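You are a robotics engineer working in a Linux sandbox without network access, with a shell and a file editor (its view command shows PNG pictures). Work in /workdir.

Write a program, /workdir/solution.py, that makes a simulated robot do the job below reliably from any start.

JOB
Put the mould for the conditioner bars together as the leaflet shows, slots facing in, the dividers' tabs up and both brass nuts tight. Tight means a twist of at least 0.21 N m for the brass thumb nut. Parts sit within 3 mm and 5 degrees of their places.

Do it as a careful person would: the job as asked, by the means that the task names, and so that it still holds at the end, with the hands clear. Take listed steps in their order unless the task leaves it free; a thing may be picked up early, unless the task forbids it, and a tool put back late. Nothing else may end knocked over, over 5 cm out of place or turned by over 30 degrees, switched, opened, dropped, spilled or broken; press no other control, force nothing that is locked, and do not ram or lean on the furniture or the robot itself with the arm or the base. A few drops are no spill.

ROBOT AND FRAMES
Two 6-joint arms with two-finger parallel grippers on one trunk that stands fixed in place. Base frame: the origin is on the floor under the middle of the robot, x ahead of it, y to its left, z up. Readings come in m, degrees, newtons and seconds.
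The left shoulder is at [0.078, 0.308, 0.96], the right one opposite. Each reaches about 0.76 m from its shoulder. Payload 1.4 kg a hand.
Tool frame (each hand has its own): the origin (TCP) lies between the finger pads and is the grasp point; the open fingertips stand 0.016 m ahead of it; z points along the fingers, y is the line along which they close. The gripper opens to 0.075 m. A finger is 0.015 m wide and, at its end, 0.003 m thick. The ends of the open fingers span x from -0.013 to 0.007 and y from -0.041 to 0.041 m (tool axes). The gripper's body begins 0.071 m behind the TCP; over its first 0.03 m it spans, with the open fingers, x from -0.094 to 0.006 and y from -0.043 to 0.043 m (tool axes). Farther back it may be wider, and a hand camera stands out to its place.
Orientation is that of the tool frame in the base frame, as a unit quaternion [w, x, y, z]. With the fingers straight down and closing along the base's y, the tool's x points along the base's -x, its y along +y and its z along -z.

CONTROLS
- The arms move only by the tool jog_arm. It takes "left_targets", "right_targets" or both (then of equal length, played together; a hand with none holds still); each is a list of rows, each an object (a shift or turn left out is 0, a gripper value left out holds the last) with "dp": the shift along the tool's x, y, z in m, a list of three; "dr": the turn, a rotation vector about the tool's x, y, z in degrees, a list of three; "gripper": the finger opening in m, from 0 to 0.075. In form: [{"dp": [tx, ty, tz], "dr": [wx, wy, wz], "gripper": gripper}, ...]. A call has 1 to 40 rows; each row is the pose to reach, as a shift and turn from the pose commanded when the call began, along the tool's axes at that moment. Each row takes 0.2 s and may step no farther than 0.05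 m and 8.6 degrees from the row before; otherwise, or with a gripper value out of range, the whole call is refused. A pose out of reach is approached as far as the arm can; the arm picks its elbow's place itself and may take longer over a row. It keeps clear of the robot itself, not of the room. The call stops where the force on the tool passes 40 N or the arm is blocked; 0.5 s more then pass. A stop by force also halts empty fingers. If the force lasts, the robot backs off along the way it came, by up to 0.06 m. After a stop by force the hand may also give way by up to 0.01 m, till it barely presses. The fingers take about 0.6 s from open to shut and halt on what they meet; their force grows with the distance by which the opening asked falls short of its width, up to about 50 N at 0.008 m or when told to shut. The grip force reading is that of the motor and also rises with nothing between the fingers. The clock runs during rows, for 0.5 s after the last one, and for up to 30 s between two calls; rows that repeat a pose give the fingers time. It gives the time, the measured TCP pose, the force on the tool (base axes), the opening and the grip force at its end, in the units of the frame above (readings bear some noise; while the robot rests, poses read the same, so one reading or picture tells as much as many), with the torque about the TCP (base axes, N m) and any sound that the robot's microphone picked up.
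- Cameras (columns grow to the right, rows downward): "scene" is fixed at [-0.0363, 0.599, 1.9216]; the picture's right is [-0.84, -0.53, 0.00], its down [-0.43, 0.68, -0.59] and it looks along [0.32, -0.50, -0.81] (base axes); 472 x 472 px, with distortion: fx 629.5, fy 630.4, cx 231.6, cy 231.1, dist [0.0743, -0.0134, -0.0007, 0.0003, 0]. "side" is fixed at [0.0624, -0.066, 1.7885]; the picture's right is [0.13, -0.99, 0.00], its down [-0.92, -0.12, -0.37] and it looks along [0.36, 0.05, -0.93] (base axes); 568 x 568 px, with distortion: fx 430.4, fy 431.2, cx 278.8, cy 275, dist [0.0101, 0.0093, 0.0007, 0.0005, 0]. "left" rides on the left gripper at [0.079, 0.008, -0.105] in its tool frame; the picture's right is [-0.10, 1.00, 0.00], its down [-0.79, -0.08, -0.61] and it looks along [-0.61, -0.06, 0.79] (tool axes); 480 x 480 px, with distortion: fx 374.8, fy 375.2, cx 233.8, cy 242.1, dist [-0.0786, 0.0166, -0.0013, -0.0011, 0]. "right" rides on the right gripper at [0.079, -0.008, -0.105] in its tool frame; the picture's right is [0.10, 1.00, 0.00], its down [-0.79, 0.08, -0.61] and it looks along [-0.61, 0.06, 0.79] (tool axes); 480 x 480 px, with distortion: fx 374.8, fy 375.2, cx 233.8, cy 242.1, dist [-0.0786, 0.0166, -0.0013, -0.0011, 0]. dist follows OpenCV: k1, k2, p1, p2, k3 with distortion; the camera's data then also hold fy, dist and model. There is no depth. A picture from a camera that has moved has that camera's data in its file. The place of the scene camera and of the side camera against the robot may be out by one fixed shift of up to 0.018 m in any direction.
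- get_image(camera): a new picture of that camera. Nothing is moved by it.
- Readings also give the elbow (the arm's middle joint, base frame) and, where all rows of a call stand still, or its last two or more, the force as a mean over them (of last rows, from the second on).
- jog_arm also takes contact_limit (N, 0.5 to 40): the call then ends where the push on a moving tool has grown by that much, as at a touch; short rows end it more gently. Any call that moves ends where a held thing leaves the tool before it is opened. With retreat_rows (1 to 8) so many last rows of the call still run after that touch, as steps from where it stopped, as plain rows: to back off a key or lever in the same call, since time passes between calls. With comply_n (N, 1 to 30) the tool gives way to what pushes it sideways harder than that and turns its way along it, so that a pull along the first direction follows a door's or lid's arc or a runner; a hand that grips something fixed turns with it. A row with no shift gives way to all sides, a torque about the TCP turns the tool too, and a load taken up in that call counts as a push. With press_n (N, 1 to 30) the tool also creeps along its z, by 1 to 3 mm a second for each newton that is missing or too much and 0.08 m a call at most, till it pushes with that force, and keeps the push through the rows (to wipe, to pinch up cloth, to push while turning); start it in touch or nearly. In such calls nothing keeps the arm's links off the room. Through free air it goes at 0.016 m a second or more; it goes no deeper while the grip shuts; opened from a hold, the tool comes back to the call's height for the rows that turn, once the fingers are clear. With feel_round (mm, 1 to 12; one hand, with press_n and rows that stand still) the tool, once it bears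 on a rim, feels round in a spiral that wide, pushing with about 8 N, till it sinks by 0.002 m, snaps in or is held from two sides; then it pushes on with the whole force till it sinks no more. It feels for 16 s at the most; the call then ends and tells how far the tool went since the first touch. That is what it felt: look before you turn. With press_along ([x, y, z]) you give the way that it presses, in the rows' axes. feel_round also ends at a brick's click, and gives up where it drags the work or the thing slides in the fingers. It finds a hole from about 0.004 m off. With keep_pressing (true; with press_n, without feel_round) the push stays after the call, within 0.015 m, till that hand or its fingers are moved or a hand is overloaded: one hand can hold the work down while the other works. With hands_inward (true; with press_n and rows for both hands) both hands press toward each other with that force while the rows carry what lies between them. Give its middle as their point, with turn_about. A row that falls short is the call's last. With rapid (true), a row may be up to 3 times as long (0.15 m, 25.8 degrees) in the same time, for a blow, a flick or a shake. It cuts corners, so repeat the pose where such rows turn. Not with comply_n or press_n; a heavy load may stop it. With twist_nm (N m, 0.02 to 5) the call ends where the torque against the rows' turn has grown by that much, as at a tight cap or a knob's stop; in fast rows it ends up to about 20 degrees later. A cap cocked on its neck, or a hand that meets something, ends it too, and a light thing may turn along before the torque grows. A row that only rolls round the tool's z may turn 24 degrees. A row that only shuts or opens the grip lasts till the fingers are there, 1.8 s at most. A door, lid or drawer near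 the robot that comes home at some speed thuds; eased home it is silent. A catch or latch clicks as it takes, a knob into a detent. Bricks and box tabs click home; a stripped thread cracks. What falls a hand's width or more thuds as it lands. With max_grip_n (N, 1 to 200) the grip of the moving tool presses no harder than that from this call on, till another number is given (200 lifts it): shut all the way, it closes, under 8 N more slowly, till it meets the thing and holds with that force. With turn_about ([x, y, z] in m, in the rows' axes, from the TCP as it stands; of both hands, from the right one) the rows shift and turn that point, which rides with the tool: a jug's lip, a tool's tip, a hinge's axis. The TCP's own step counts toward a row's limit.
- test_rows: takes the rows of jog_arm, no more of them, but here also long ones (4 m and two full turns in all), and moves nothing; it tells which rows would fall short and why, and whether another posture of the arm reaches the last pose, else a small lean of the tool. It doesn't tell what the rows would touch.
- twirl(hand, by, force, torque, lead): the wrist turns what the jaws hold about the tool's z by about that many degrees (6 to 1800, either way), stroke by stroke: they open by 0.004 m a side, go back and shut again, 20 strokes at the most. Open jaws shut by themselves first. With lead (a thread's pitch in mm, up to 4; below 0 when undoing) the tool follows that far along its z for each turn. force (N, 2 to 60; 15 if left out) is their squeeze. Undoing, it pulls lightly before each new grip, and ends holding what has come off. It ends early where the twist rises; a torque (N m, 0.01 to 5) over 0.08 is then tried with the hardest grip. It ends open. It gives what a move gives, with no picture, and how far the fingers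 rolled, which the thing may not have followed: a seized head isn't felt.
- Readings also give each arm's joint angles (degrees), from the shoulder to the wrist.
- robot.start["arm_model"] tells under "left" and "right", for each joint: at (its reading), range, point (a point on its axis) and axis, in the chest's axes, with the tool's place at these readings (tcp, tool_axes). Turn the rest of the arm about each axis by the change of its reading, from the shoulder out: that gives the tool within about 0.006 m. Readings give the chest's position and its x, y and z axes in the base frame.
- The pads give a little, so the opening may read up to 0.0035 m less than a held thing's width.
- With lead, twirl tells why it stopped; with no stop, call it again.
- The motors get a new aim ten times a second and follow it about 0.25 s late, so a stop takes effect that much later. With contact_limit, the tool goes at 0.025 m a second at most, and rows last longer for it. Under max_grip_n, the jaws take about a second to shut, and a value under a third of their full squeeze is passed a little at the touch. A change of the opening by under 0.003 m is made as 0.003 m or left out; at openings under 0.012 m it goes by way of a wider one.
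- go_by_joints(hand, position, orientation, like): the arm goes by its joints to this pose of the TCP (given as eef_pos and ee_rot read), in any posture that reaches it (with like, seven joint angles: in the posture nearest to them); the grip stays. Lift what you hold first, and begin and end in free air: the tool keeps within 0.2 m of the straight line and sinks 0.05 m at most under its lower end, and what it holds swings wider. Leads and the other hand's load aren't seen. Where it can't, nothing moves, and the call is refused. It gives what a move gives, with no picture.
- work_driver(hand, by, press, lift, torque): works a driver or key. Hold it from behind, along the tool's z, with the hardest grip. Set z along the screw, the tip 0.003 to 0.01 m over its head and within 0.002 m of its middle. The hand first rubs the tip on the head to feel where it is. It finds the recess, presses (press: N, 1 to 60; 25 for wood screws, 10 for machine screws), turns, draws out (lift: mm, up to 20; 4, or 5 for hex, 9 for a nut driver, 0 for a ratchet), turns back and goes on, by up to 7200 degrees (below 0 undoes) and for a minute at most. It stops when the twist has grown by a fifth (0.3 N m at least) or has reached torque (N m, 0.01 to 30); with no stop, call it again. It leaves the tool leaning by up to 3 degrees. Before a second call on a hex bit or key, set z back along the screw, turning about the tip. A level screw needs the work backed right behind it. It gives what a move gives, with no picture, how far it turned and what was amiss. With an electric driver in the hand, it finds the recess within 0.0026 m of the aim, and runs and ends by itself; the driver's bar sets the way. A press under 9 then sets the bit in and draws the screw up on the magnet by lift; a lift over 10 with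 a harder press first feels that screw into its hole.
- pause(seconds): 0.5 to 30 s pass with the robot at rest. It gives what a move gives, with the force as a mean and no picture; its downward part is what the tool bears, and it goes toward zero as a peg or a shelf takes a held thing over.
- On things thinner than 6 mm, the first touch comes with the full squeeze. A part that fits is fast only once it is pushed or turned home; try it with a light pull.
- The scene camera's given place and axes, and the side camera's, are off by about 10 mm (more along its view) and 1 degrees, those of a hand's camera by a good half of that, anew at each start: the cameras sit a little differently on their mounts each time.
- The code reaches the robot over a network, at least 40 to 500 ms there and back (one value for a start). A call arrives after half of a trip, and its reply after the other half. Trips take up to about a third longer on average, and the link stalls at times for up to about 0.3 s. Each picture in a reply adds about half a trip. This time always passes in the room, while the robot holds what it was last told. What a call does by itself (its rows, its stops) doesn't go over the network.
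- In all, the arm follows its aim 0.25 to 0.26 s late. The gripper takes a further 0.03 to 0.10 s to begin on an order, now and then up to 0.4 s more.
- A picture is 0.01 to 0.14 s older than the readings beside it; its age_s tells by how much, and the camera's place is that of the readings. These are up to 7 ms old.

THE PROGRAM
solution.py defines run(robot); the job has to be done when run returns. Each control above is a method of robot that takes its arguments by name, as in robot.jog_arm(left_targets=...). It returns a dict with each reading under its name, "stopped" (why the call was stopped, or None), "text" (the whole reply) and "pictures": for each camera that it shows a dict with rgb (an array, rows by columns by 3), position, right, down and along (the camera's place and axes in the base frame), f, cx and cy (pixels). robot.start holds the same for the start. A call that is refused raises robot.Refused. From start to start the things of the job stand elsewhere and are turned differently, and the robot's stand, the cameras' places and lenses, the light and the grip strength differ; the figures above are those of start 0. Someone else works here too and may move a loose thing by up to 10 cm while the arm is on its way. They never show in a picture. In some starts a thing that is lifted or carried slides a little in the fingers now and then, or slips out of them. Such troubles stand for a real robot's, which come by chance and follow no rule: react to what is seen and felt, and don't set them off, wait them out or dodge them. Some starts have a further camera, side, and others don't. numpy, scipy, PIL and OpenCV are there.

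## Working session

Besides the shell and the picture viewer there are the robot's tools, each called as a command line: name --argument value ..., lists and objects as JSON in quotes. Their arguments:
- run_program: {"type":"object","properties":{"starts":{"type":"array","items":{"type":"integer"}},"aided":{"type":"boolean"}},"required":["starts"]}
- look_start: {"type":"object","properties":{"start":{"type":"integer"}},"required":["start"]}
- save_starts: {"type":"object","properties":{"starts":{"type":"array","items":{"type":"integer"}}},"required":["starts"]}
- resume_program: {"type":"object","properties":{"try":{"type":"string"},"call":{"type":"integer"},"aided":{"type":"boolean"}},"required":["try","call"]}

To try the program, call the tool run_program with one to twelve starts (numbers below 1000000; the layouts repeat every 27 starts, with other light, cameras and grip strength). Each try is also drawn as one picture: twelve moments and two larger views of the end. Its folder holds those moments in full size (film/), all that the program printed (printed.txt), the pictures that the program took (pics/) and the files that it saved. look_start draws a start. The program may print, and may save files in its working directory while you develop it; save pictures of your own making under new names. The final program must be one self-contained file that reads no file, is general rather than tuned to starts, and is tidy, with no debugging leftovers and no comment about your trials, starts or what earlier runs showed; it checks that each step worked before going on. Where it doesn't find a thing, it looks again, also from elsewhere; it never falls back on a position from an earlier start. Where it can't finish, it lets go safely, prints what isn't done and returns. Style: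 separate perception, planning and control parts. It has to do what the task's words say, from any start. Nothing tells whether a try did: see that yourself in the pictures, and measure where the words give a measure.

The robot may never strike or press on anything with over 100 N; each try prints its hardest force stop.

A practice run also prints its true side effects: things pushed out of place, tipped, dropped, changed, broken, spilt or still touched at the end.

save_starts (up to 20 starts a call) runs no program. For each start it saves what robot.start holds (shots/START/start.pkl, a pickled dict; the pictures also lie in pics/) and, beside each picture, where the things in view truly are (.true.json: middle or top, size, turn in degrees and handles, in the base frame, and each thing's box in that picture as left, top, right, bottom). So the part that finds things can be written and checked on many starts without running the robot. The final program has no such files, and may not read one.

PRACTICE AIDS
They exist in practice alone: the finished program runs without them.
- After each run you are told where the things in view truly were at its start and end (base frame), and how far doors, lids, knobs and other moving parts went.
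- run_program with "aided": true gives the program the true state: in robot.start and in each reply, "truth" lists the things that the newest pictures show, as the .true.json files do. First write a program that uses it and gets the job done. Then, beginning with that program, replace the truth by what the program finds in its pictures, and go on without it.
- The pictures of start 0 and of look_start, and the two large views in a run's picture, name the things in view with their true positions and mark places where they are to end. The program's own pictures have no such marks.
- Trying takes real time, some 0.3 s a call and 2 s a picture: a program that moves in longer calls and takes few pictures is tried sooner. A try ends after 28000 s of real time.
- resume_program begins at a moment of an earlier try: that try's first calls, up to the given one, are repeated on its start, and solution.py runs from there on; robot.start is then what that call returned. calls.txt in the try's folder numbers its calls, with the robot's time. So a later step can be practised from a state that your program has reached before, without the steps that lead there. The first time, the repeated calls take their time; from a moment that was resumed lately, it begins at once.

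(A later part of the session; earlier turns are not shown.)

```bash
cd /workdir && cat src/f_paths.py src/g_grasps.py src/g_seats.py
```

```text
# ======================================================================================
# Planning: free space, paths and viewpoints
# ======================================================================================

def thin_out(points, cell):
    """One of the points in each cube of a lattice."""
    return points[np.unique(np.floor(points / cell), axis=0, return_index=True)[1]]


WIDE_OPEN = 0.075
FINGER_POINTS = [np.vstack([finger.corners, thin_out(finger.points, 4 * MM),
                            thin_out(finger.skin, 9 * MM)]) for finger in FINGERS]
WRIST = Shape("wrist", "dark", [Solid(block((-82, -6), (-38, 38), (-205, -110)), "dark")],
              spacing=8 * MM)
CAMERA_BOX = np.array(list(itertools.product((-1, 0, 1), repeat=3))) * 17 * MM


def hand_points(eye, opening, coarse=False):
    """Points all over a gripper with its wrist and camera, in the tool frame."""
    stalk = np.linspace((0, 0, -0.12), eye[:3, 3] - 0.02 * Z, 8)
    body = np.vstack([PALM.corners, PALM.skin, WRIST.corners, WRIST.skin, stalk,
                      carry(eye, CAMERA_BOX - 12 * MM * Z)])
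    fingers = [points + s * opening / 2 * Y for points, s in zip(FINGER_POINTS, (-1, 1))]
    if coarse:
        return np.vstack([thin_out(body, 45 * MM)] + [points[:20] for points in fingers]
                         + [thin_out(points, 18 * MM) for points in fingers])
    return np.vstack([body] + fingers)


class Obstacles:
    """The table's contents as height maps, for telling how clear of them points are."""

    GRID = Grid(2 * MM)
    MARGINS = np.array([0, 2, 4, 8, 14, 24]) * MM

    def __init__(self, boards, backdrop, placed):
        grid = self.GRID
        on_board = cv2.dilate(boards.astype(np.uint8), np.ones((3, 3)))[MAP.index(grid.points)]
        self.ground = np.where(on_board, BOARD_Z, TABLE_Z)
        behind = grid.points[..., 0] - backdrop[MAP.index(grid.points[0])[1]]
        heights = np.where(behind > 0, TABLE_Z + 0.03 + 3 * behind, 0).astype(np.float32)
        solids = [carry(frame, solid.corners) for shape, frame in placed for solid in shape.solids]
        self.things = np.zeros(grid.shape, np.float32)
        for corners in sorted(solids, key=lambda corners: corners[:, 2].max()):
            grid.fill(self.things, corners, float(corners[:, 2].max()))
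        heights = np.maximum(heights, self.things)
        sizes = 2 * np.rint(self.MARGINS / grid.cell).astype(int) + 1
        self.grown = np.stack([cv2.dilate(heights, cv2.getStructuringElement(cv2.MORPH_ELLIPSE, (k, k)))
                               for k in sizes], -1)

    def clearance(self, frames, points, floor_weight=1.0):
        """For each frame, about how far its points stay from everything; 24 mm at most.

        The distance to the table or a board counts floor_weight times, or not at all for 0.
        """
        out = []
        for start in range(0, len(frames), 200):
            world = carry(frames[start:start + 200], points).astype(np.float32)
            cells = self.GRID.index(world)
            gaps = (world[..., 2:] - self.grown[cells]).min(1)
            floor = floor_weight * (world[..., 2] - self.ground[cells]).min(1) if floor_weight else 1
            out.append(np.minimum(np.minimum(gaps, self.MARGINS).max(1), floor))
        return np.concatenate(out + [[]])


def backdrop_line(boards, placed):
    """For each column of the map, the x from which on nothing is known to be free.

    The leaflet and whatever else stands behind the work lies beyond this line.
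    """
    covered = boards.astype(np.uint8)
    for shape, frame in placed:
        MAP.fill(covered, carry(frame, shape.corners), 1)
    farthest = (covered * MAP.points[..., 0]).max(0).astype(np.float32)
    return np.maximum(cv2.dilate(farthest[None], np.ones((1, 61)))[0] + 0.045, 0.6)


def table_top(boards, backdrop, base):
    """Mask of where the table is known to be, from what rests on it."""
    resting_points = np.vstack([MAP.points[boards], carry(base, BASE.corners)[:, :2]])
    low, high = resting_points.min(0), resting_points.max(0)
    x, y = MAP.points[..., 0], MAP.points[..., 1]
    return boards | (x > low[0] + 5 * MM) & (x < backdrop) & (y > low[1]) & (y < high[1])


def straight(start, end, step=8 * MM):
    """Tool poses along a straight line, without the first."""
    twist = twist_between(start, end)
    count = int(max(length(twist[:3]) / step, length(twist[3:]) / (2.5 * DEG))) + 1
    return np.array([twisted(start, twist * k / count) for k in range(1, count + 1)])


def swept(start, end, step=2.5 * DEG):
    """Joint angles along a straight line in joint space, without the first."""
    return np.linspace(start, end, int(abs(end - start).max() / step) + 2)[1:]


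def raised(kinematics, tool, height):
    """Joint angles on the way up by a height, drawn in toward the shoulder where need be."""
    inward = unit((kinematics.origin - tool[:3, 3]) * (1, 1, 0))
    path = [kinematics.solve(tool)]
    for lift in np.linspace(0, height, int(height / 0.01) + 1)[1:]:
        options = kinematics.solve(shifted(tool, lift * Z + np.outer(np.linspace(0, 0.1, 51), inward)))
        fine = kinematics.room(options) > min(kinematics.room(path[0]), 4 * DEG) - 1e-3
        if not fine.any():
            return None
        path.append(options[fine.argmax()])


def plan_path(kinematics, obstacles, points, start, goal):
    """The lowest way up, across and down between two postures that keeps the points clear."""
    def clearances(path):
        return obstacles.clearance(kinematics.tool(path), points)

    ends = []
    for joints in (start, goal):
        lifts = [raised(kinematics, kinematics.tool(joints), height)
                 for height in (0, 0.02, 0.04, 0.07, 0.1, 0.13, 0.17)]
        ends.append([lift for lift in lifts if lift is not None])
    wanted = min(14 * MM, *clearances(np.array([start, goal])))
    best, best_clearance = None, -np.inf
    for up, down in sorted(itertools.product(*ends), key=lambda pair: len(pair[0]) + len(pair[1])):
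        across = swept(up[-1], down[-1])
        if length(kinematics.tool(up[-1])[:3, 3] - kinematics.tool(down[-1])[:3, 3]) > 0.03:
            wanted = 14 * MM
        clearance = clearances(across).min()
        if clearance > best_clearance:
            best, best_clearance = np.vstack([up[1:], across, down[::-1][1:]]), clearance
        if clearance > wanted - 0.1 * MM:
            break
    return best if best_clearance > 1 * MM else None


def view_postures(kinematics, eye, target, distances, elevations=(88, 72, 56, 42)):
    """Postures whose camera has a point in the open part of its picture.

    Gives the joint angles, the tool poses and the directions of sight.
    """
    tilt = turns(0, 17 * DEG)
    distance, elevation, azimuth, roll = np.array(list(itertools.product(
        distances, elevations, range(0, 360, 30), range(0, 360, 20)))).T
    sight = turns(2, azimuth * DEG) @ turns(1, (90 + elevation) * DEG)
    cameras = pose(target - distance[:, None] * sight[..., 2], sight @ turns(2, roll * DEG) @ tilt.T)
    tools = cameras @ inverse(eye)
    joints = kinematics.solve(tools)
    fine = kinematics.room(joints) > 5 * DEG
    return joints[fine], tools[fine], sight[fine, :, 2]


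def polar_posture(kinematics, slew, radius, height, tilt, roll):
    """Joint angles that put the tool at a place around its shoulder; angles in degrees."""
    bearing = turns(2, kinematics.sign * slew * DEG)
    rotation = (bearing @ turns(1, -tilt * DEG) @ np.diag([-1.0, 1, -1])
                @ turns(2, kinematics.sign * roll * DEG))
    return kinematics.solve(pose(kinematics.origin * (1, 1, 0) + bearing @ X * radius + height * Z,
                                 rotation))


PARKING = (-40, 0.30, 0.96, 0, -30)
SURVEY = [(-24, 0.31, 0.95, 0, 0), (-22, 0.44, 0.94, 8, 0), (-24, 0.57, 0.94, 30, -95),
          (16, 0.57, 0.94, 26, -80), (4, 0.46, 0.94, 10, 10), (-2, 0.57, 0.94, 28, 90),
          (42, 0.58, 0.94, 30, 95), (52, 0.44, 0.93, 3, 70), (36, 0.45, 0.94, 10, 0),
          (44, 0.33, 0.95, 0, 10), (26, 0.30, 0.92, 12, -20), (5, 0.30, 0.95, 0, 0)]
# ======================================================================================
# Planning: grasps and regrasps
# ======================================================================================

APPROACH = 0.045            # the hand comes in along its own axis from this far back
OPEN_MARGIN, RELEASE_MARGIN = 0.024, 0.009
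REGRASP_COST = 3.0
LEANS = np.array([0, 10, -10, 20, -20, 30, -30, 38, -38, 46, -46]) * DEG


@dataclass(eq=False)
class Grasp:
    tool: np.ndarray        # the tool's pose in the shape's frame
    contact: np.ndarray     # the point between the fingers, in the shape's frame
    width: float
    cost: float


def grasp_family(contacts, closings, approaches, pitches, tips, width, cost=0.0):
    """Grasps that pivot about the closing line; tips is how far the fingers reach past it (mm)."""
    family = []
    for contact, closing, approach, pitch, tip in itertools.product(
            contacts, closings, approaches, pitches, tips):
        contact = np.array(contact) * MM
        along = rot(closing * pitch * DEG) @ approach
        tool = pose(contact + (tip - 16) * MM * along,
                    np.column_stack([np.cross(closing, along), closing, along]))
        awkward = 0.25 * (pitch / 45) ** 2 + 6 * abs(contact[0]) + 0.02 * (max(tips) - tip)
        family.append(Grasp(tool, contact, width * MM, cost + awkward))
    return family


PITCHES, FLAT_PITCHES = range(-40, 41, 10), (-30, 0, 30)
GRASPS = {
    BASE: grasp_family([(STUD_X, 0, 48)], [Y], [-Z], PITCHES, [10], 8),
    SIDE: (grasp_family([(x, 0, 42) for x in (-36, -12, 12, 36)], [Y, -Y], [-Z], PITCHES, [13], 14)
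           + grasp_family([(x, 0, 27.5) for x in (-30, 0, 30)], [Z, -Z], [Y, -Y], FLAT_PITCHES, [4], 55)),
    WALL: (grasp_family([(0, 0, 38)], [Y], [-Z], PITCHES, [11], 10)
           + grasp_family([(0, 0, 18)], [X, -X], [Y], FLAT_PITCHES, [2], 67)),
    DIVIDER: (grasp_family([(0, 0, 58)], [Y], [-Z], PITCHES, [12], 3)
              + grasp_family([(0, 0, 22)], [X, -X], [Y], [0], [1], 67)),
    BAR: grasp_family([(0, 0, 5)], [Y], [-Z, Z], PITCHES, [7, 4], 34),
    NUT: grasp_family([(0, 0, 14)], [Y], [-Z], range(-180, 180, 15), [9, 5], 28),
}
# Turns that leave a shape as it was.
SYMMETRIES = {shape: pose(rotation=turns(2, np.arange(count) * 2 * np.pi / count))
              for shape, count in ((BASE, 1), (SIDE, 1), (WALL, 2), (DIVIDER, 2), (BAR, 2), (NUT, 24))}


def posture_cost(kinematics, tools):
    """A small cost that grows near the joints' limits, and is infinite beyond them."""
    joints = kinematics.solve(tools)
    room = np.minimum(kinematics.room(joints), joints[..., 2] - JOINT_LOW[2])
    return np.where(room > 3 * DEG, 0.8 * np.exp(-room.clip(0) / (9 * DEG)), np.inf)


def backed_off(tools, distance=APPROACH):
    return shifted(tools, -distance * tools[..., :3, 2])


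def leaned(tools, pivots, angles):
    """Tool poses swung about level lines, through the pivots, that cross the closing line."""
    axes = unit(np.cross(Z, tools[..., :3, 1]))
    swing = Rotation.from_rotvec((axes * angles[..., None]).reshape(-1, 3)).as_matrix()
    return pose(pivots, swing.reshape(tools.shape[:-2] + (3, 3))) @ shifted(tools, -pivots)


def opening_for(grasp, margin, lean=0.0):
    return min(grasp.width + margin + 0.03 * abs(np.sin(lean)), WIDE_OPEN)


@dataclass
class Hold:
    """A hand on a part: the part's pose, the grasp, and how the hand leans as it takes it."""
    hand: str
    frame: np.ndarray
    grasp: Grasp
    lean: float = 0.0
    opening: float = WIDE_OPEN

    @property
    def tool(self):
        return leaned(self.frame @ self.grasp.tool, carry(self.frame, self.grasp.contact[None])[0],
                      np.array(self.lean))


class Holds:
    """The cost of every grasp, by either hand, on a shape at each of some poses.

    The hand must be able to rise from there by the given height. A part that is gripped
    with a lean swings into line with the fingers.
    """

    def __init__(self, arms, obstacles, shape, frames, rise, margins, leans=LEANS[:1], grasps=None):
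        self.grasps = grasps or GRASPS[shape]
        self.ways = list(itertools.product(range(len(SYMMETRIES[shape])), leans, margins))
        self.frames = frames[:, None] @ SYMMETRIES[shape]
        table = np.array([[self._costs(arms[hand], obstacles, grasp, rise) for grasp in self.grasps]
                          for hand in HANDS]).reshape(2 * len(self.grasps), len(frames), -1)
        self.costs, self.choice = table.min(2).T, table.argmin(2).T

    def _costs(self, arm, obstacles, grasp, rise):
        variants, leans, margins = (np.array(column) for column in zip(*self.ways))
        frames = self.frames[:, variants]
        tools = frames @ grasp.tool
        costs = grasp.cost + 0.9 * abs(leans) + 20 * (margins.max() - margins) + 0 * tools[..., 0, 0]
        if leans.any():
            tools = leaned(tools, carry(frames, grasp.contact[None])[..., 0, :], leans)
        costs[tools[..., 2, 2] > -0.45] = np.inf
        for offset in (lambda t: t, backed_off, lambda t: shifted(t, rise * Z)):
            live = np.isfinite(costs)
            costs[live] += posture_cost(arm.kinematics, offset(tools[live])) / 2
        openings = np.array([opening_for(grasp, margin, lean) for _, lean, margin in self.ways])
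        for opening in np.unique(openings):
            live = np.isfinite(costs) & (openings == opening)
            if live.any():
                points = hand_points(arm.eye, opening, coarse=len(frames) > 20)
                clearance = obstacles.clearance(tools[live], points, floor_weight=5)
                costs[live] += np.where(clearance >= 0, np.exp(-clearance.clip(0) / (3 * MM)), np.inf)
        return costs

    def hold(self, place, state):
        hand, grasp = HANDS[state // len(self.grasps)], self.grasps[state % len(self.grasps)]
        variant, lean, margin = self.ways[self.choice[place, state]]
        return Hold(hand, self.frames[place, variant], grasp, lean, opening_for(grasp, margin, lean))


def squared_up(shape, frame):
    """A round part's pose, turned about its axis until its y axis lies level."""
    if shape is not NUT:
        return frame
    return frame @ pose(rotation=turns(2, np.arctan2(frame[2, 1], frame[2, 0])))


def free_rests(shape, obstacles, table, count=900):
    """Random poses in which a shape would rest firmly on one level, clear of everything."""
    rotations = [UPRIGHT] + ([turns(1, np.pi / 2)] if shape is NUT else [])
    spots = MAP.points[table & (MAP.points[..., 0] < 0.68)]
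    frames = []
    for spot in spots[RANDOM.integers(len(spots), size=4 * count)]:
        rotation = turns(2, RANDOM.uniform(0, 2 * np.pi)) @ rotations[RANDOM.integers(len(rotations))]
        frames.append(resting(shape, rotation, spot, obstacles.ground[obstacles.GRID.index(spot)]))
    frames = np.array(frames)
    points = thin_out(shape.points, 12 * MM)
    around = carry(frames, (points - shape.centre) * (1 + 0.012 / (shape.high - shape.centre))
                   + shape.centre)
    flat = (np.ptp(obstacles.ground[obstacles.GRID.index(around)], axis=1) == 0) & table[
        MAP.index(around)].all(1)
    frames = frames[flat]
    return frames[obstacles.clearance(frames, points, floor_weight=0) >= 14 * MM][:count]


def plan_transfer(start, goal, stopovers):
    """The first move of the cheapest way from start to goal, as the holds at its two ends.

    stopovers is called for the holds at places where the part could be regrasped.
    Gives (taking, leaving, the index of the goal or None), or None if there is no way.
    """
    first, last = start.costs[0], goal.costs.min(0)
    if (first + last).min() < REGRASP_COST + 1.5:
        middle, through = None, np.full((1, len(last)), np.inf)
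    else:
        middle, remaining = stopovers(), last
        for _ in range(4):
            onward = REGRASP_COST + (middle.costs + remaining).min(1, keepdims=True)
            through = middle.costs + onward
            remaining = np.minimum(last, through.min(0))
    totals = first + np.minimum(last, through.min(0))
    state = totals.argmin()
    if not np.isfinite(totals[state]):
        return None
    if last[state] <= through[:, state].min():
        place = goal.costs[:, state].argmin()
        return start.hold(0, state), goal.hold(place, state), place
    return start.hold(0, state), middle.hold(through[:, state].argmin(), state), None
# ======================================================================================
# Planning: where the parts belong
# ======================================================================================

ACROSS = turns(2, np.pi / 2)
# The leaflet's steps: each part's shape and its pose on the base.
STEPS = ([(SIDE, pose((0, s * GROOVE_Y * MM, SLAB_TOP * MM), turn)) for s, turn in ((-1, UPRIGHT), (1, FLIP_Z))]
         + [(WALL, pose((s * WIDE_SLOT_X * MM, 0, FLOOR_TOP * MM), ACROSS)) for s in (-1, 1)]
         + [(DIVIDER, pose((k * SLOT_PITCH * MM, 0, FLOOR_TOP * MM), ACROSS)) for k in range(-2, 3)]
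         + [(BAR, pose((s * STUD_X * MM, 0, (SLAB_TOP + SIDE_HEIGHT) * MM), ACROSS)) for s in (-1, 1)]
         + [(NUT, pose((s * STUD_X * MM, 0, (SLAB_TOP + SIDE_HEIGHT + BAR_THICK) * MM))) for s in (-1, 1)])
# How far above its seat each part first meets what guides it.
ENTRY = {SIDE: 11.2 * MM, WALL: 47 * MM, DIVIDER: 47 * MM, BAR: 22 * MM, NUT: 12 * MM}


def true_seat(shape, seat, sides):
    """A seat on the base; that of a plate lies between the slots of the sides as they stand."""
    if shape not in (WALL, DIVIDER):
        return seat
    slots = [carry(side.frame, np.array([carry(inverse(side.seat), seat[None, :3, 3])[0]
                                         * (1, 0, 1) + 4.5 * MM * Y]))[0] for side in sides]
    across = (slots[1] - slots[0]) * np.sign((slots[1] - slots[0]) @ seat[:3, 0])
    return pose(np.r_[np.mean(slots, 0)[:2], seat[2, 3]], turns(2, np.arctan2(across[1], across[0])))
```

```bash
cd /workdir && cat src/i_cell.py src/j_skills.py exp/harness.py exp/x2.py t24.py lib.py build.py
```

```text
# ======================================================================================
# Control: moving about the table and looking at it
# ======================================================================================

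PARTS = {SIDE: 2, WALL: 2, DIVIDER: 5, BAR: 2, NUT: 2}


class Cell:
    """The robot at its table: what it knows, and how it moves and looks about."""

    def __init__(self, robot):
        self.estimate = Estimate()
        self.arms = {hand: Arm(robot, hand, self.estimate) for hand in HANDS}
        self.finder = Finder(self.estimate)
        self.base = None
        self.backdrop = np.full(MAP.shape[1], 0.6)
        self.table = np.zeros(MAP.shape, bool)

    def bodies(self, shape):
        return [body for body in self.estimate.bodies if body.shape is shape]

    def held(self, arm):
        return next((body for body in self.estimate.bodies if body.parent == arm.hand), None)

    def placed(self, *without):
        """The shapes on the table with their poses."""
        return [(shape, self.estimate.where(body)) for body in self.estimate.bodies
                for shape in [body.shape] * (body not in without) + [HOLDER] * body.in_holder
                if body.parent not in HANDS]

    def obstacles(self, *without):
        return Obstacles(self.finder.boards, self.backdrop, self.placed(*without))

    # ---- moving

    def outline(self, arm):
        """Points all over a hand and what it holds, in the tool frame."""
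        body = self.held(arm)
        if body is None:
            return hand_points(arm.state.eye, max(arm.grip, arm.state.opening), coarse=True)
        load = carry(body.frame, thin_out(body.shape.points, 8 * MM))
        return np.vstack([hand_points(arm.state.eye, arm.state.opening, coarse=True), load])

    def travel(self, arm, joints):
        """Takes a hand to a posture, clear of everything."""
        path = plan_path(arm.kinematics, self.obstacles(), self.outline(arm), arm.joints, joints)
        if path is None:
            raise Trouble("there is no clear way")
        if not arm.follow(path):
            raise Trouble(f"the {arm.hand} arm was stopped: {arm.reply['stopped']}")

    def park(self, arm):
        goal = polar_posture(arm.kinematics, *PARKING)
        if abs(arm.joints - goal).max() > 20 * DEG:
            self.travel(arm, goal)

    def use(self, hand):
        """Gives an arm, with the other one out of its way."""
        self.park(self.arms[HANDS[hand == "left"]])
        return self.arms[hand]

    # ---- looking

    def check_fingers(self, picture):
        """Finds a camera's true mount from how it shows the open fingers."""
        fit = self.estimate.fit_fingers(picture)
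        if fit and fit.edges > 0.7:
            self.estimate.accept(picture, None, fit)

    def sweep(self, arm, postures):
        """Takes pictures from high postures, and ends parked."""
        pictures = []
        for posture in postures + [PARKING]:
            if not arm.follow(swept(arm.joints, polar_posture(arm.kinematics, *posture))):
                raise Trouble(f"the {arm.hand} arm was stopped: {arm.reply['stopped']}")
            if posture is not PARKING:
                pictures.append(arm.picture())
                if len(pictures) in (1, 2, 5, 9):
                    self.check_fingers(pictures[-1])
        return pictures

    def survey(self):
        """Finds the base, the boards and the parts."""
        for arm in self.arms.values():
            arm.anchor()
            self.sweep(arm, [])
        pictures = [picture for arm in self.arms.values() for picture in self.sweep(arm, SURVEY)]
        self.base = self.finder.find_base(pictures)
        if self.base is None:
            raise Trouble("the base wasn't found")
        self.finder.map_boards(pictures)
        for shape, count in PARTS.items():
            self.finder.find(shape, pictures, count)
        self.backdrop = backdrop_line(self.finder.boards, self.placed())
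        self.table = table_top(self.finder.boards, self.backdrop, self.estimate.where(self.base))

    def sight(self, picture, body, attempts=3):
        """Takes a part's fit to a picture into the estimate, if it convinces."""
        fit = self.estimate.fit(picture, body, attempts)
        if convincing(fit):
            self.estimate.accept(picture, body, fit)
        return convincing(fit)
# ======================================================================================
# Control: picking, putting down and inserting
# ======================================================================================

GRIP_FORCE = 25
HOVER = 7 * MM


def tolerance(frame, shift, turn):
    """Weights for a twist in the room, from what may be missed along a frame's axes."""
    return np.diag(np.diag(spread(shift, turn)) ** -0.5) @ both(frame).T


def in_fingers(frame, grasp):
    """A part's pose in the tool frame once the fingers have centred it and turned it square."""
    contact = carry(frame, grasp.contact[None])[0]
    closing = frame[:3, :3] @ grasp.tool[:3, 1]
    axis = np.cross(closing, Y)
    swing = rot(unit(axis) * np.arctan2(length(axis), closing[1]))
    return pose(contact * (1, 0, 1), swing) @ shifted(frame, -contact)


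class Missed(Trouble):
    """A part isn't where it was thought to be."""


class Skills:
    """What the hands do with parts."""

    def __init__(self, cell):
        self.cell, self.estimate = cell, cell.estimate

    def pick(self, body, hold):
        """Takes a part and lifts it clear."""
        cell, estimate = self.cell, self.estimate
        arm = cell.use(hold.hand)
        planned = estimate.where(body)
        arm.grip = hold.opening
        cell.travel(arm, arm.kinematics.solve(backed_off(hold.tool)))

        def target():
            now = estimate.where(body)
            if body.shape is NUT:
                return shifted(hold.tool, np.diff(carry(np.array([planned, now]), NUT.centre[None]), axis=0)[0, 0])
            return now @ inverse(planned) @ hold.tool

        estimate.loosen(body, spread((1.5, 1.5, 0.3), (0.3, 0.3, 1)))
        if not cell.sight(arm.picture(), body):
            raise Missed(f"the {body.shape.name} has gone")
        arm.settle_at(backed_off(target()), tolerance(hold.tool, (3, 2, 8), (3, 4, 3)), tries=2)
        arm.glide(target(), free=False)
        arm.settle_at(target(), tolerance(hold.tool, (2, 1.5, 2), (3, 4, 2)), tries=3)
        frame = inverse(arm.tool) @ target() @ inverse(hold.tool) @ hold.frame
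        arm.set_grip(0.0, max_grip_n=GRIP_FORCE)
        if abs(arm.state.opening - hold.grasp.width + 1 * MM) > 2.5 * MM:
            raise Missed(f"the {body.shape.name} wasn't gripped well")
        if body.in_holder:
            holder = estimate.add_body(HOLDER, estimate.where(body), spread(1, 1))
            body.in_holder = False
        estimate.assume(body, arm.hand, in_fingers(frame, hold.grasp), spread((2.5, 0.7, 2.5), (1.5, 4, 1.5)))
        arm.load = body
        arm.follow(raised(arm.kinematics, arm.tool, 0.03)[1:], pace=0.015, free=False)
        cell.sight(arm.picture(), body)
        return arm

    def look_at_work(self, arm, body):
        """Fits the base, the sides on it and the held part to one new picture."""
        picture = arm.picture()
        self.estimate.loosen(body, spread((0.7, 0.1, 0.7), (0.2, 1, 0.2)))
        self.cell.sight(picture, self.cell.base)
        for side in self.cell.bodies(SIDE):
            if side.seat is not None:
                self.cell.sight(picture, side)
        return self.cell.sight(picture, body)

    def insert(self, arm, body, seat):
        """Lowers a held part into its seat, given as a function, and lets go."""
        cell, estimate, entry = self.cell, self.estimate, ENTRY[body.shape]
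        kinematics = arm.kinematics

        def tool_at(height):
            return shifted(estimate.where(cell.base) @ seat(), height * Z) @ inverse(body.frame)

        def on_arc(joints, height):
            """These joint angles with the shoulder turned till the part is at a height over its seat."""
            joints = joints.copy()
            for _ in range(3):
                tool, axes, points = kinematics.chain(joints)
                foot = (tool @ body.frame)[:3, 3]
                rate = np.cross(axes[SHOULDER], foot - points[SHOULDER])[2]
                joints[SHOULDER] += ((tool_at(height) @ body.frame)[2, 3] - foot[2]) / rate
            return joints

        def landing():
            joints = on_arc(arm.joints, entry)
            part = kinematics.tool(joints) @ body.frame
            return joints, twist_between(part, tool_at(entry) @ body.frame), part[:3, 3]

        cell.travel(arm, kinematics.solve(tool_at(entry + 0.022)))
        self.look_at_work(arm, body)
        arm.follow(on_arc(kinematics.solve(tool_at(entry)), entry + HOVER)[None])
        weights = tolerance(estimate.where(cell.base) @ seat(), *FITS[body.shape])
        for _ in range(2):
            self.look_at_work(arm, body)
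            arm.settle(landing, weights)
        arm.follow(on_arc(arm.joints, entry - 7 * MM)[None], pace=0.005, free=False)
        arm.glide(tool_at(-2 * MM), free=False)
        return twist_between(tool_at(0) @ body.frame, estimate.where(body))

    def release(self, arm, body, grasp):
        arm.load = None
        arm.follow(arm.joints[None], free=False, wait=0)
        arm.set_grip(opening_for(grasp, RELEASE_MARGIN))
        self.estimate.reparent(body, None)
        arm.glide(backed_off(arm.tool), free=False)


# What a part may miss as it enters: shifts (mm) and turns (degrees) along its own axes.
FITS = {SIDE: ((1.2, 0.9, 50), (2, 0.8, 0.4)), WALL: ((1.0, 0.7, 50), (2, 2, 1)),
        DIVIDER: ((1.0, 0.7, 50), (2, 2, 1)), BAR: ((0.6, 0.6, 50), (2, 2, 1.5)),
        NUT: ((0.6, 0.6, 50), (1.5, 1.5, 90))}
import pickle,time as _time,io as _io,os as _os,functools as _ft,traceback as _tb
np.set_printoptions(precision=2,suppress=True,linewidth=200)
_LOG=[None];_ROBOT=[None]
def log(*a):
    print('[%d]'%_ROBOT[0].n,*a,file=_LOG[0],flush=True)
class Logged:
    def __init__(s,r,n=0): s.r=r;s.start=r.start;s.Refused=r.Refused;s.n=n;s.t=_time.time();s.spent=0;s.truth=r.start.get('truth');s.time=0
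    def __getattr__(s,name):
        def f(**k):
            t=_time.time();o=getattr(s.r,name)(**k);s.spent+=_time.time()-t;s.n+=1;s.time=o.get('time_s',s.time)
            if o.get('truth'): s.truth=o['truth']
            if name!='get_image':
                extra=[l for l in o['text'].split('\n') if not l.startswith(('time_s','left','right','chest'))]
                if o.get('stopped') or name in('twirl','work_driver'): log('   REPLY',name,k if name!='jog_arm' else '',o['text'].replace('\n',' | '))
                elif extra[1:] or extra and 'stops so far' not in extra[0]: log('   REPLY',name,extra)
            return o
        return f
class _P(pickle.Pickler):
    def __init__(s,f): super().__init__(f);s.ids={id(v):k for k,v in globals().items() if isinstance(v,Shape) or (isinstance(v,type) and v.__module__==Shape.__module__)}
    def persistent_id(s,o):
        if isinstance(o,Logged): return 'robot'
        if isinstance(o,Grasp): return 'g%s %d'%[(s.ids[id(sh)],i) for sh,gs in GRASPS.items() for i,g in enumerate(gs) if g is o][0]
        return s.ids.get(id(o))
class _U(pickle.Unpickler):
    def persistent_load(s,k):
        if k=='robot': return _ROBOT[0]
        if k[0]=='g' and ' ' in k: return GRASPS[globals()[k[1:].split()[0]]][int(k.split()[1])]
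        return globals()[k]
def checkpoint(state,what=''):
    with open('ck%d.pkl'%_ROBOT[0].n,'wb') as f:_P(f).dump(state)
    log('CHECKPOINT',what)
def restore_checkpoint(path):
    _ROBOT[0].n=int(path.split('ck')[-1].split('.')[0]);return _U(open(path,'rb')).load()
_NAMES={'mould base':BASE,'slotted side':SIDE,'end wall':WALL,'pink divider':DIVIDER,'clamp bar':BAR,'brass thumb nut':NUT}
def truth_error(E,b):
    T=_ROBOT[0].truth
    if not T: return ''
    T=T['things'] if isinstance(T,dict) else T
    F=E.where(b);c=carry(F,b.shape.centre[None])[0];ts=[t for t in T if _NAMES.get(t['name']) is b.shape]
    if not ts: return ''
    t=min(ts,key=lambda t:length(c-t['centre']))
    return 'est-true %s yaw %.1f tilt %.0f/%d'%(((c-t['centre'])/MM).round(1),wrap(heading(F)-(t['yaw']+(90 if b.shape in(WALL,DIVIDER,BAR) else 0))*DEG,np.pi)/DEG,np.arccos(F[2,2].clip(-1,1))/DEG,t['tilt'])
def tw(t): return '%s %s'%((t[:3]/MM).round(1),(t[3:]/DEG).round(1))
def fs(f): return 'None' if f is None else 'n%3d e%.2f col%.2f con%.2f s%.1f'%(f.count,f.edges,f.colour,f.contrast,f.surprise)
def after(cls,name):
    def deco(g):
        old=getattr(cls,name)
        def new(*a,**k):
            return g(old,*a,**k)
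        setattr(cls,name,new)
    return deco
def overlay(E,pic,scale=2):
    im=(255*(pic.rgb[...,::-1]/255)**.75).astype('u1');im=cv2.resize(im,None,fx=scale,fy=scale,interpolation=cv2.INTER_CUBIC);placed=E.scenery(pic)
    for i,(s,f) in enumerate(placed):
        if length(f[:3,3])>.4: continue
        for u in trace(pic,s,f,placed[:i]+placed[i+1:],most=500).pixels: cv2.circle(im,tuple(np.rint(((u+.5)*scale-.5)*16).astype(int)),11,(0,255,0),-1,cv2.LINE_AA,4)
    return im
_PENDING=[]
def flush_overlay():
    while _PENDING:
        E,pic,n=_PENDING.pop();_os.makedirs('ov',exist_ok=True)
        with open('ov/%03d.pkl'%n,'wb') as f:_P(f).dump((dict(f=pic.focal[0],fy=pic.focal[1],cx=pic.centre[0],cy=pic.centre[1],dist=pic.distortion,rgb=pic.rgb.astype('u1')),[(s.name,FINGERS.index(s) if s in FINGERS else 0,f) for s,f in E.scenery(pic)]))
@after(Arm,'picture')
def _(old,arm):
    flush_overlay();p=old(arm);_PENDING.append((arm.estimate,p,_ROBOT[0].n));return p
@after(Arm,'send')
def _(old,arm,*a,**k):
    flush_overlay();return old(arm,*a,**k)
@after(Arm,'follow')
def _(old,arm,path,*a,**k):
    q0=arm.joints;r=old(arm,path,*a,**k);h=arm.hand
    log('   follow',h[0],'d',((path[-1]-q0)/DEG).round(2),'miss',((arm.joints-path[-1])/DEG).round(2),tw(twist_between(arm.kinematics.tool(path[-1]),arm.tool)),'F',arm.reply[h+'_contact_force'],'w',arm.state.opening);return r
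_RAW=[]
@after(Arm,'learn')
def _(old,arm,command,drive,moved):
    _RAW.append((arm.hand,command,drive,moved,arm.reading,arm.load and (arm.load.shape.name,arm.load.frame),arm.lead.copy(),_ROBOT[0].n));old(arm,command,drive,moved)
@after(Arm,'set_grip')
def _(old,arm,o,**k):
    t=arm.tool;old(arm,o,**k);log('  grip',o,'->',arm.state.opening,arm.reply[arm.hand+'_grip_force'],'moved',tw(twist_between(t,arm.tool)))
@after(Arm,'settle')
def _(old,arm,aim,w,*a,**k):
    m=aim()[1];r=old(arm,aim,w,*a,**k);log('  settle',tw(m),'->',tw(aim()[1]),'%.1f'%r);return r
@after(Cell,'sight')
def _(old,cell,pic,b,*a,**k):
    E=cell.estimate;f0=E.relative(pic,b)[0];fits=[];fit=E.fit
    E.fit=lambda *a,**k:(fits.append(fit(*a,**k)),fits[-1])[1]
    try:r=old(cell,pic,b,*a,**k)
    finally: del E.fit
    log('  sight',b.shape.name,r,fs(fits[-1]),'shift',tw(both(E.camera(pic))@twist_between(f0,E.relative(pic,b)[0])),truth_error(E,b));return r
def harness(main):
    def run(robot):
        _LOG[0]=open('log.txt','w');_ROBOT[0]=Logged(robot)
        try: main(_ROBOT[0])
        except Exception: log(_tb.format_exc());print(_tb.format_exc()[-600:])
        finally: flush_overlay();pickle.dump(_RAW,open('raw.pkl','wb'));r=_ROBOT[0];print('calls',r.n,'sim %.0f real %.0f robot %.0f'%(r.time,_time.time()-r.t,r.spent))
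    return run
def transfer(cell,sk,shape,seat0):
    E=cell.estimate;arms={h:a.state for h,a in cell.arms.items()}
    sides=[b for b in cell.bodies(SIDE) if b.seat is not None]
    seat=lambda:true_seat(shape,seat0,sides)
    best=None;grasps=[g for g in GRASPS[NUT] if g.tool[2,2]<-.999] if shape is NUT else None
    for b in cell.bodies(shape):
        if b.seat is not None: continue
        obs=cell.obstacles(b);t=_time.time()
        start=Holds(arms,obs,shape,squared_up(shape,E.where(b))[None],0.02,np.array([OPEN_MARGIN,.014]),LEANS,grasps)
        goal=Holds(arms,obs,shape,(E.where(cell.base)@seat())[None],ENTRY[shape]+0.02,np.array([RELEASE_MARGIN]),grasps=grasps)
        tot=start.costs[0]+goal.costs[0];k=tot.argmin();log('plan',shape.name,tot[k],start.costs.min(),goal.costs.min(),'%.1fs'%(_time.time()-t))
        if best is None or tot[k]<best[0]: best=(tot[k],b,start.hold(0,k),goal.hold(0,k))
    c,b,take,leave=best
    if not np.isfinite(c): print('no plan',shape.name);return False
    log('TRANSFER',shape.name,take.hand,'lean',take.lean/DEG,'contact',take.grasp.contact,'q',cell.arms[take.hand].kinematics.solve(np.array([take.tool,leave.tool]))/DEG)
    arm=sk.pick(b,take)
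    sym=inverse(E.where(cell.base)@seat())@leave.frame
    if shape is NUT: sym=shifted(sym,10*MM*Z);ENTRY[NUT]=2*MM
    r=sk.insert(arm,b,lambda:seat()@sym);log('INSERTED',tw(r));print(shape.name,tw(r))
    if shape is NUT:
        checkpoint((cell,b),'on stud');cell.sight(arm.picture(),b);arm.load=None;arm.follow(arm.joints[None],free=False,wait=0);cell.sight(arm.picture(),b)
        for by in (360,1800,1800,720):
            arm.read(arm.robot.twirl(hand=arm.hand,by=by,lead=1.25,torque=0.3));arm.picture();log('TW',truth_error(E,b),[t for t in _ROBOT[0].truth if 'nut' in t['name']])
        b.seat=seat0;E.reparent(b,cell.base);arm.lose_command();arm.grip=arm.state.opening;arm.glide(backed_off(arm.tool),free=False);arm.anchor()
        return
    sk.release(arm,b,take.grasp)
    E.reparent(b,cell.base);b.seat=seat0@sym;E.loosen(b,spread(2,2));p=arm.picture();cell.sight(p,cell.base);cell.sight(p,b)
    log('SEATED',tw(twist_between(b.seat,b.frame)))
    return True
def elbow(robot):
    global JOINT_LOW
    JOINT_LOW=JOINT_LOW-15*DEG*(np.arange(6)==2)
    cell=Cell(robot)
    for h,a in cell.arms.items():
        a.anchor();out=[]
        def q(j4): return np.array([-20,62-j4*.55,j4,86-j4*.45,90,0])*DEG
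        a.follow(swept(a.joints,q(80)))
        for seq in ((70,60,50,42,36,30,25),(30,36,42,50,60)):
            for j4 in seq:
                s=np.sign(q(j4)-a.reading)*[0,1,1,1,0,0];ok=a.send(np.array([q(j4)+s*FRICTION]*3));out.append('%.0f:%.0f%s'%(a.reading[2]/DEG,length(np.array(a.reply[h+'_contact_force'])),'' if ok else '!'))
        for j4 in (42,36,32,28,24):
            for t in (j4,70):
                ok=a.follow(swept(a.joints,q(t)));out.append('%d%s'%(t,'' if ok else '!'))
                if not ok: a.anchor()
        print(h,*out)
def main(robot):
    if int(_os.getcwd().split('start')[-1]) in (1,2,4): return elbow(robot)
    cell=Cell(robot);cell.survey();sk=Skills(cell)
    for b in cell.estimate.bodies: log(b.shape.name,truth_error(cell.estimate,b))
    for i,(shape,seat) in enumerate(STEPS):
        checkpoint((cell,i),shape.name)
        transfer(cell,sk,shape,seat)
run=harness(main)
from sv import *
import lib
from multiprocessing import Pool;cv2.setNumThreads(1)
def one(s):
    E,P=load(s);F=Finder(E);F.find_base(P);F.map_boards(P)
    for sh,n in((SIDE,2),(WALL,2),(DIVIDER,5),(BAR,2)):F.find(sh,P,n)
    for p in P:E.covariance[p.slot,p.slot]+=np.eye(6)*(.5*DEG)**2
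    for b in E.bodies:E.loosen(b,spread((2,2,.2),(.1,.1,.3)))
    M=[]
    for rep in range(2):
      for i,p in enumerate(P):
        for j,b in enumerate(E.bodies):
            f=E.fit(p,b)
            if convincing(f) and f.edges>.6:
                if rep==0:E.accept(p,b,f)
                else:
                    g=fit_shape(p,b.shape,f.frame,spread(1.5,.8),E.scenery(p,b))
                    if convincing(g) and g.edges>.6:M.append((i,j,g.frame,g.information))
    return s,[(p.hand,p.joints,p.lag,E.camera(p)) for p in P],[(b.shape.name,b.frame) for b in E.bodies],M,{h:(E.values[a.offsets],E.values[a.flex],E.values[a.stand],a.eye) for h,a in E.arms.items()}
pickle.dump(Pool(2).map(one,[3,5,8,10,12,14,17,20,25,26]),open('v/ba.pkl','wb'))
import glob,pickle,sys,time,json
import os;os.environ["OMP_NUM_THREADS"]=os.environ["OPENBLAS_NUM_THREADS"]="1"
for _f in sorted(glob.glob('/workdir/src/*.py')): exec(compile(open(_f).read(),_f,'exec'))
sys.path.insert(0,'/workdir/exp')
from mont import mont
np.set_printoptions(precision=2,suppress=True,linewidth=170)
import glob,sys
def source(extra=None):
    parts=[open(f).read().strip('\n') for f in sorted(glob.glob('/workdir/src/*.py'))]
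    if extra: parts+=[open(e).read().strip('\n') for e in extra]
    return '\n\n\n'.join(parts)+'\n'
if __name__=='__main__':
    open('/workdir/solution.py','w').write(source(sys.argv[1:]))
```

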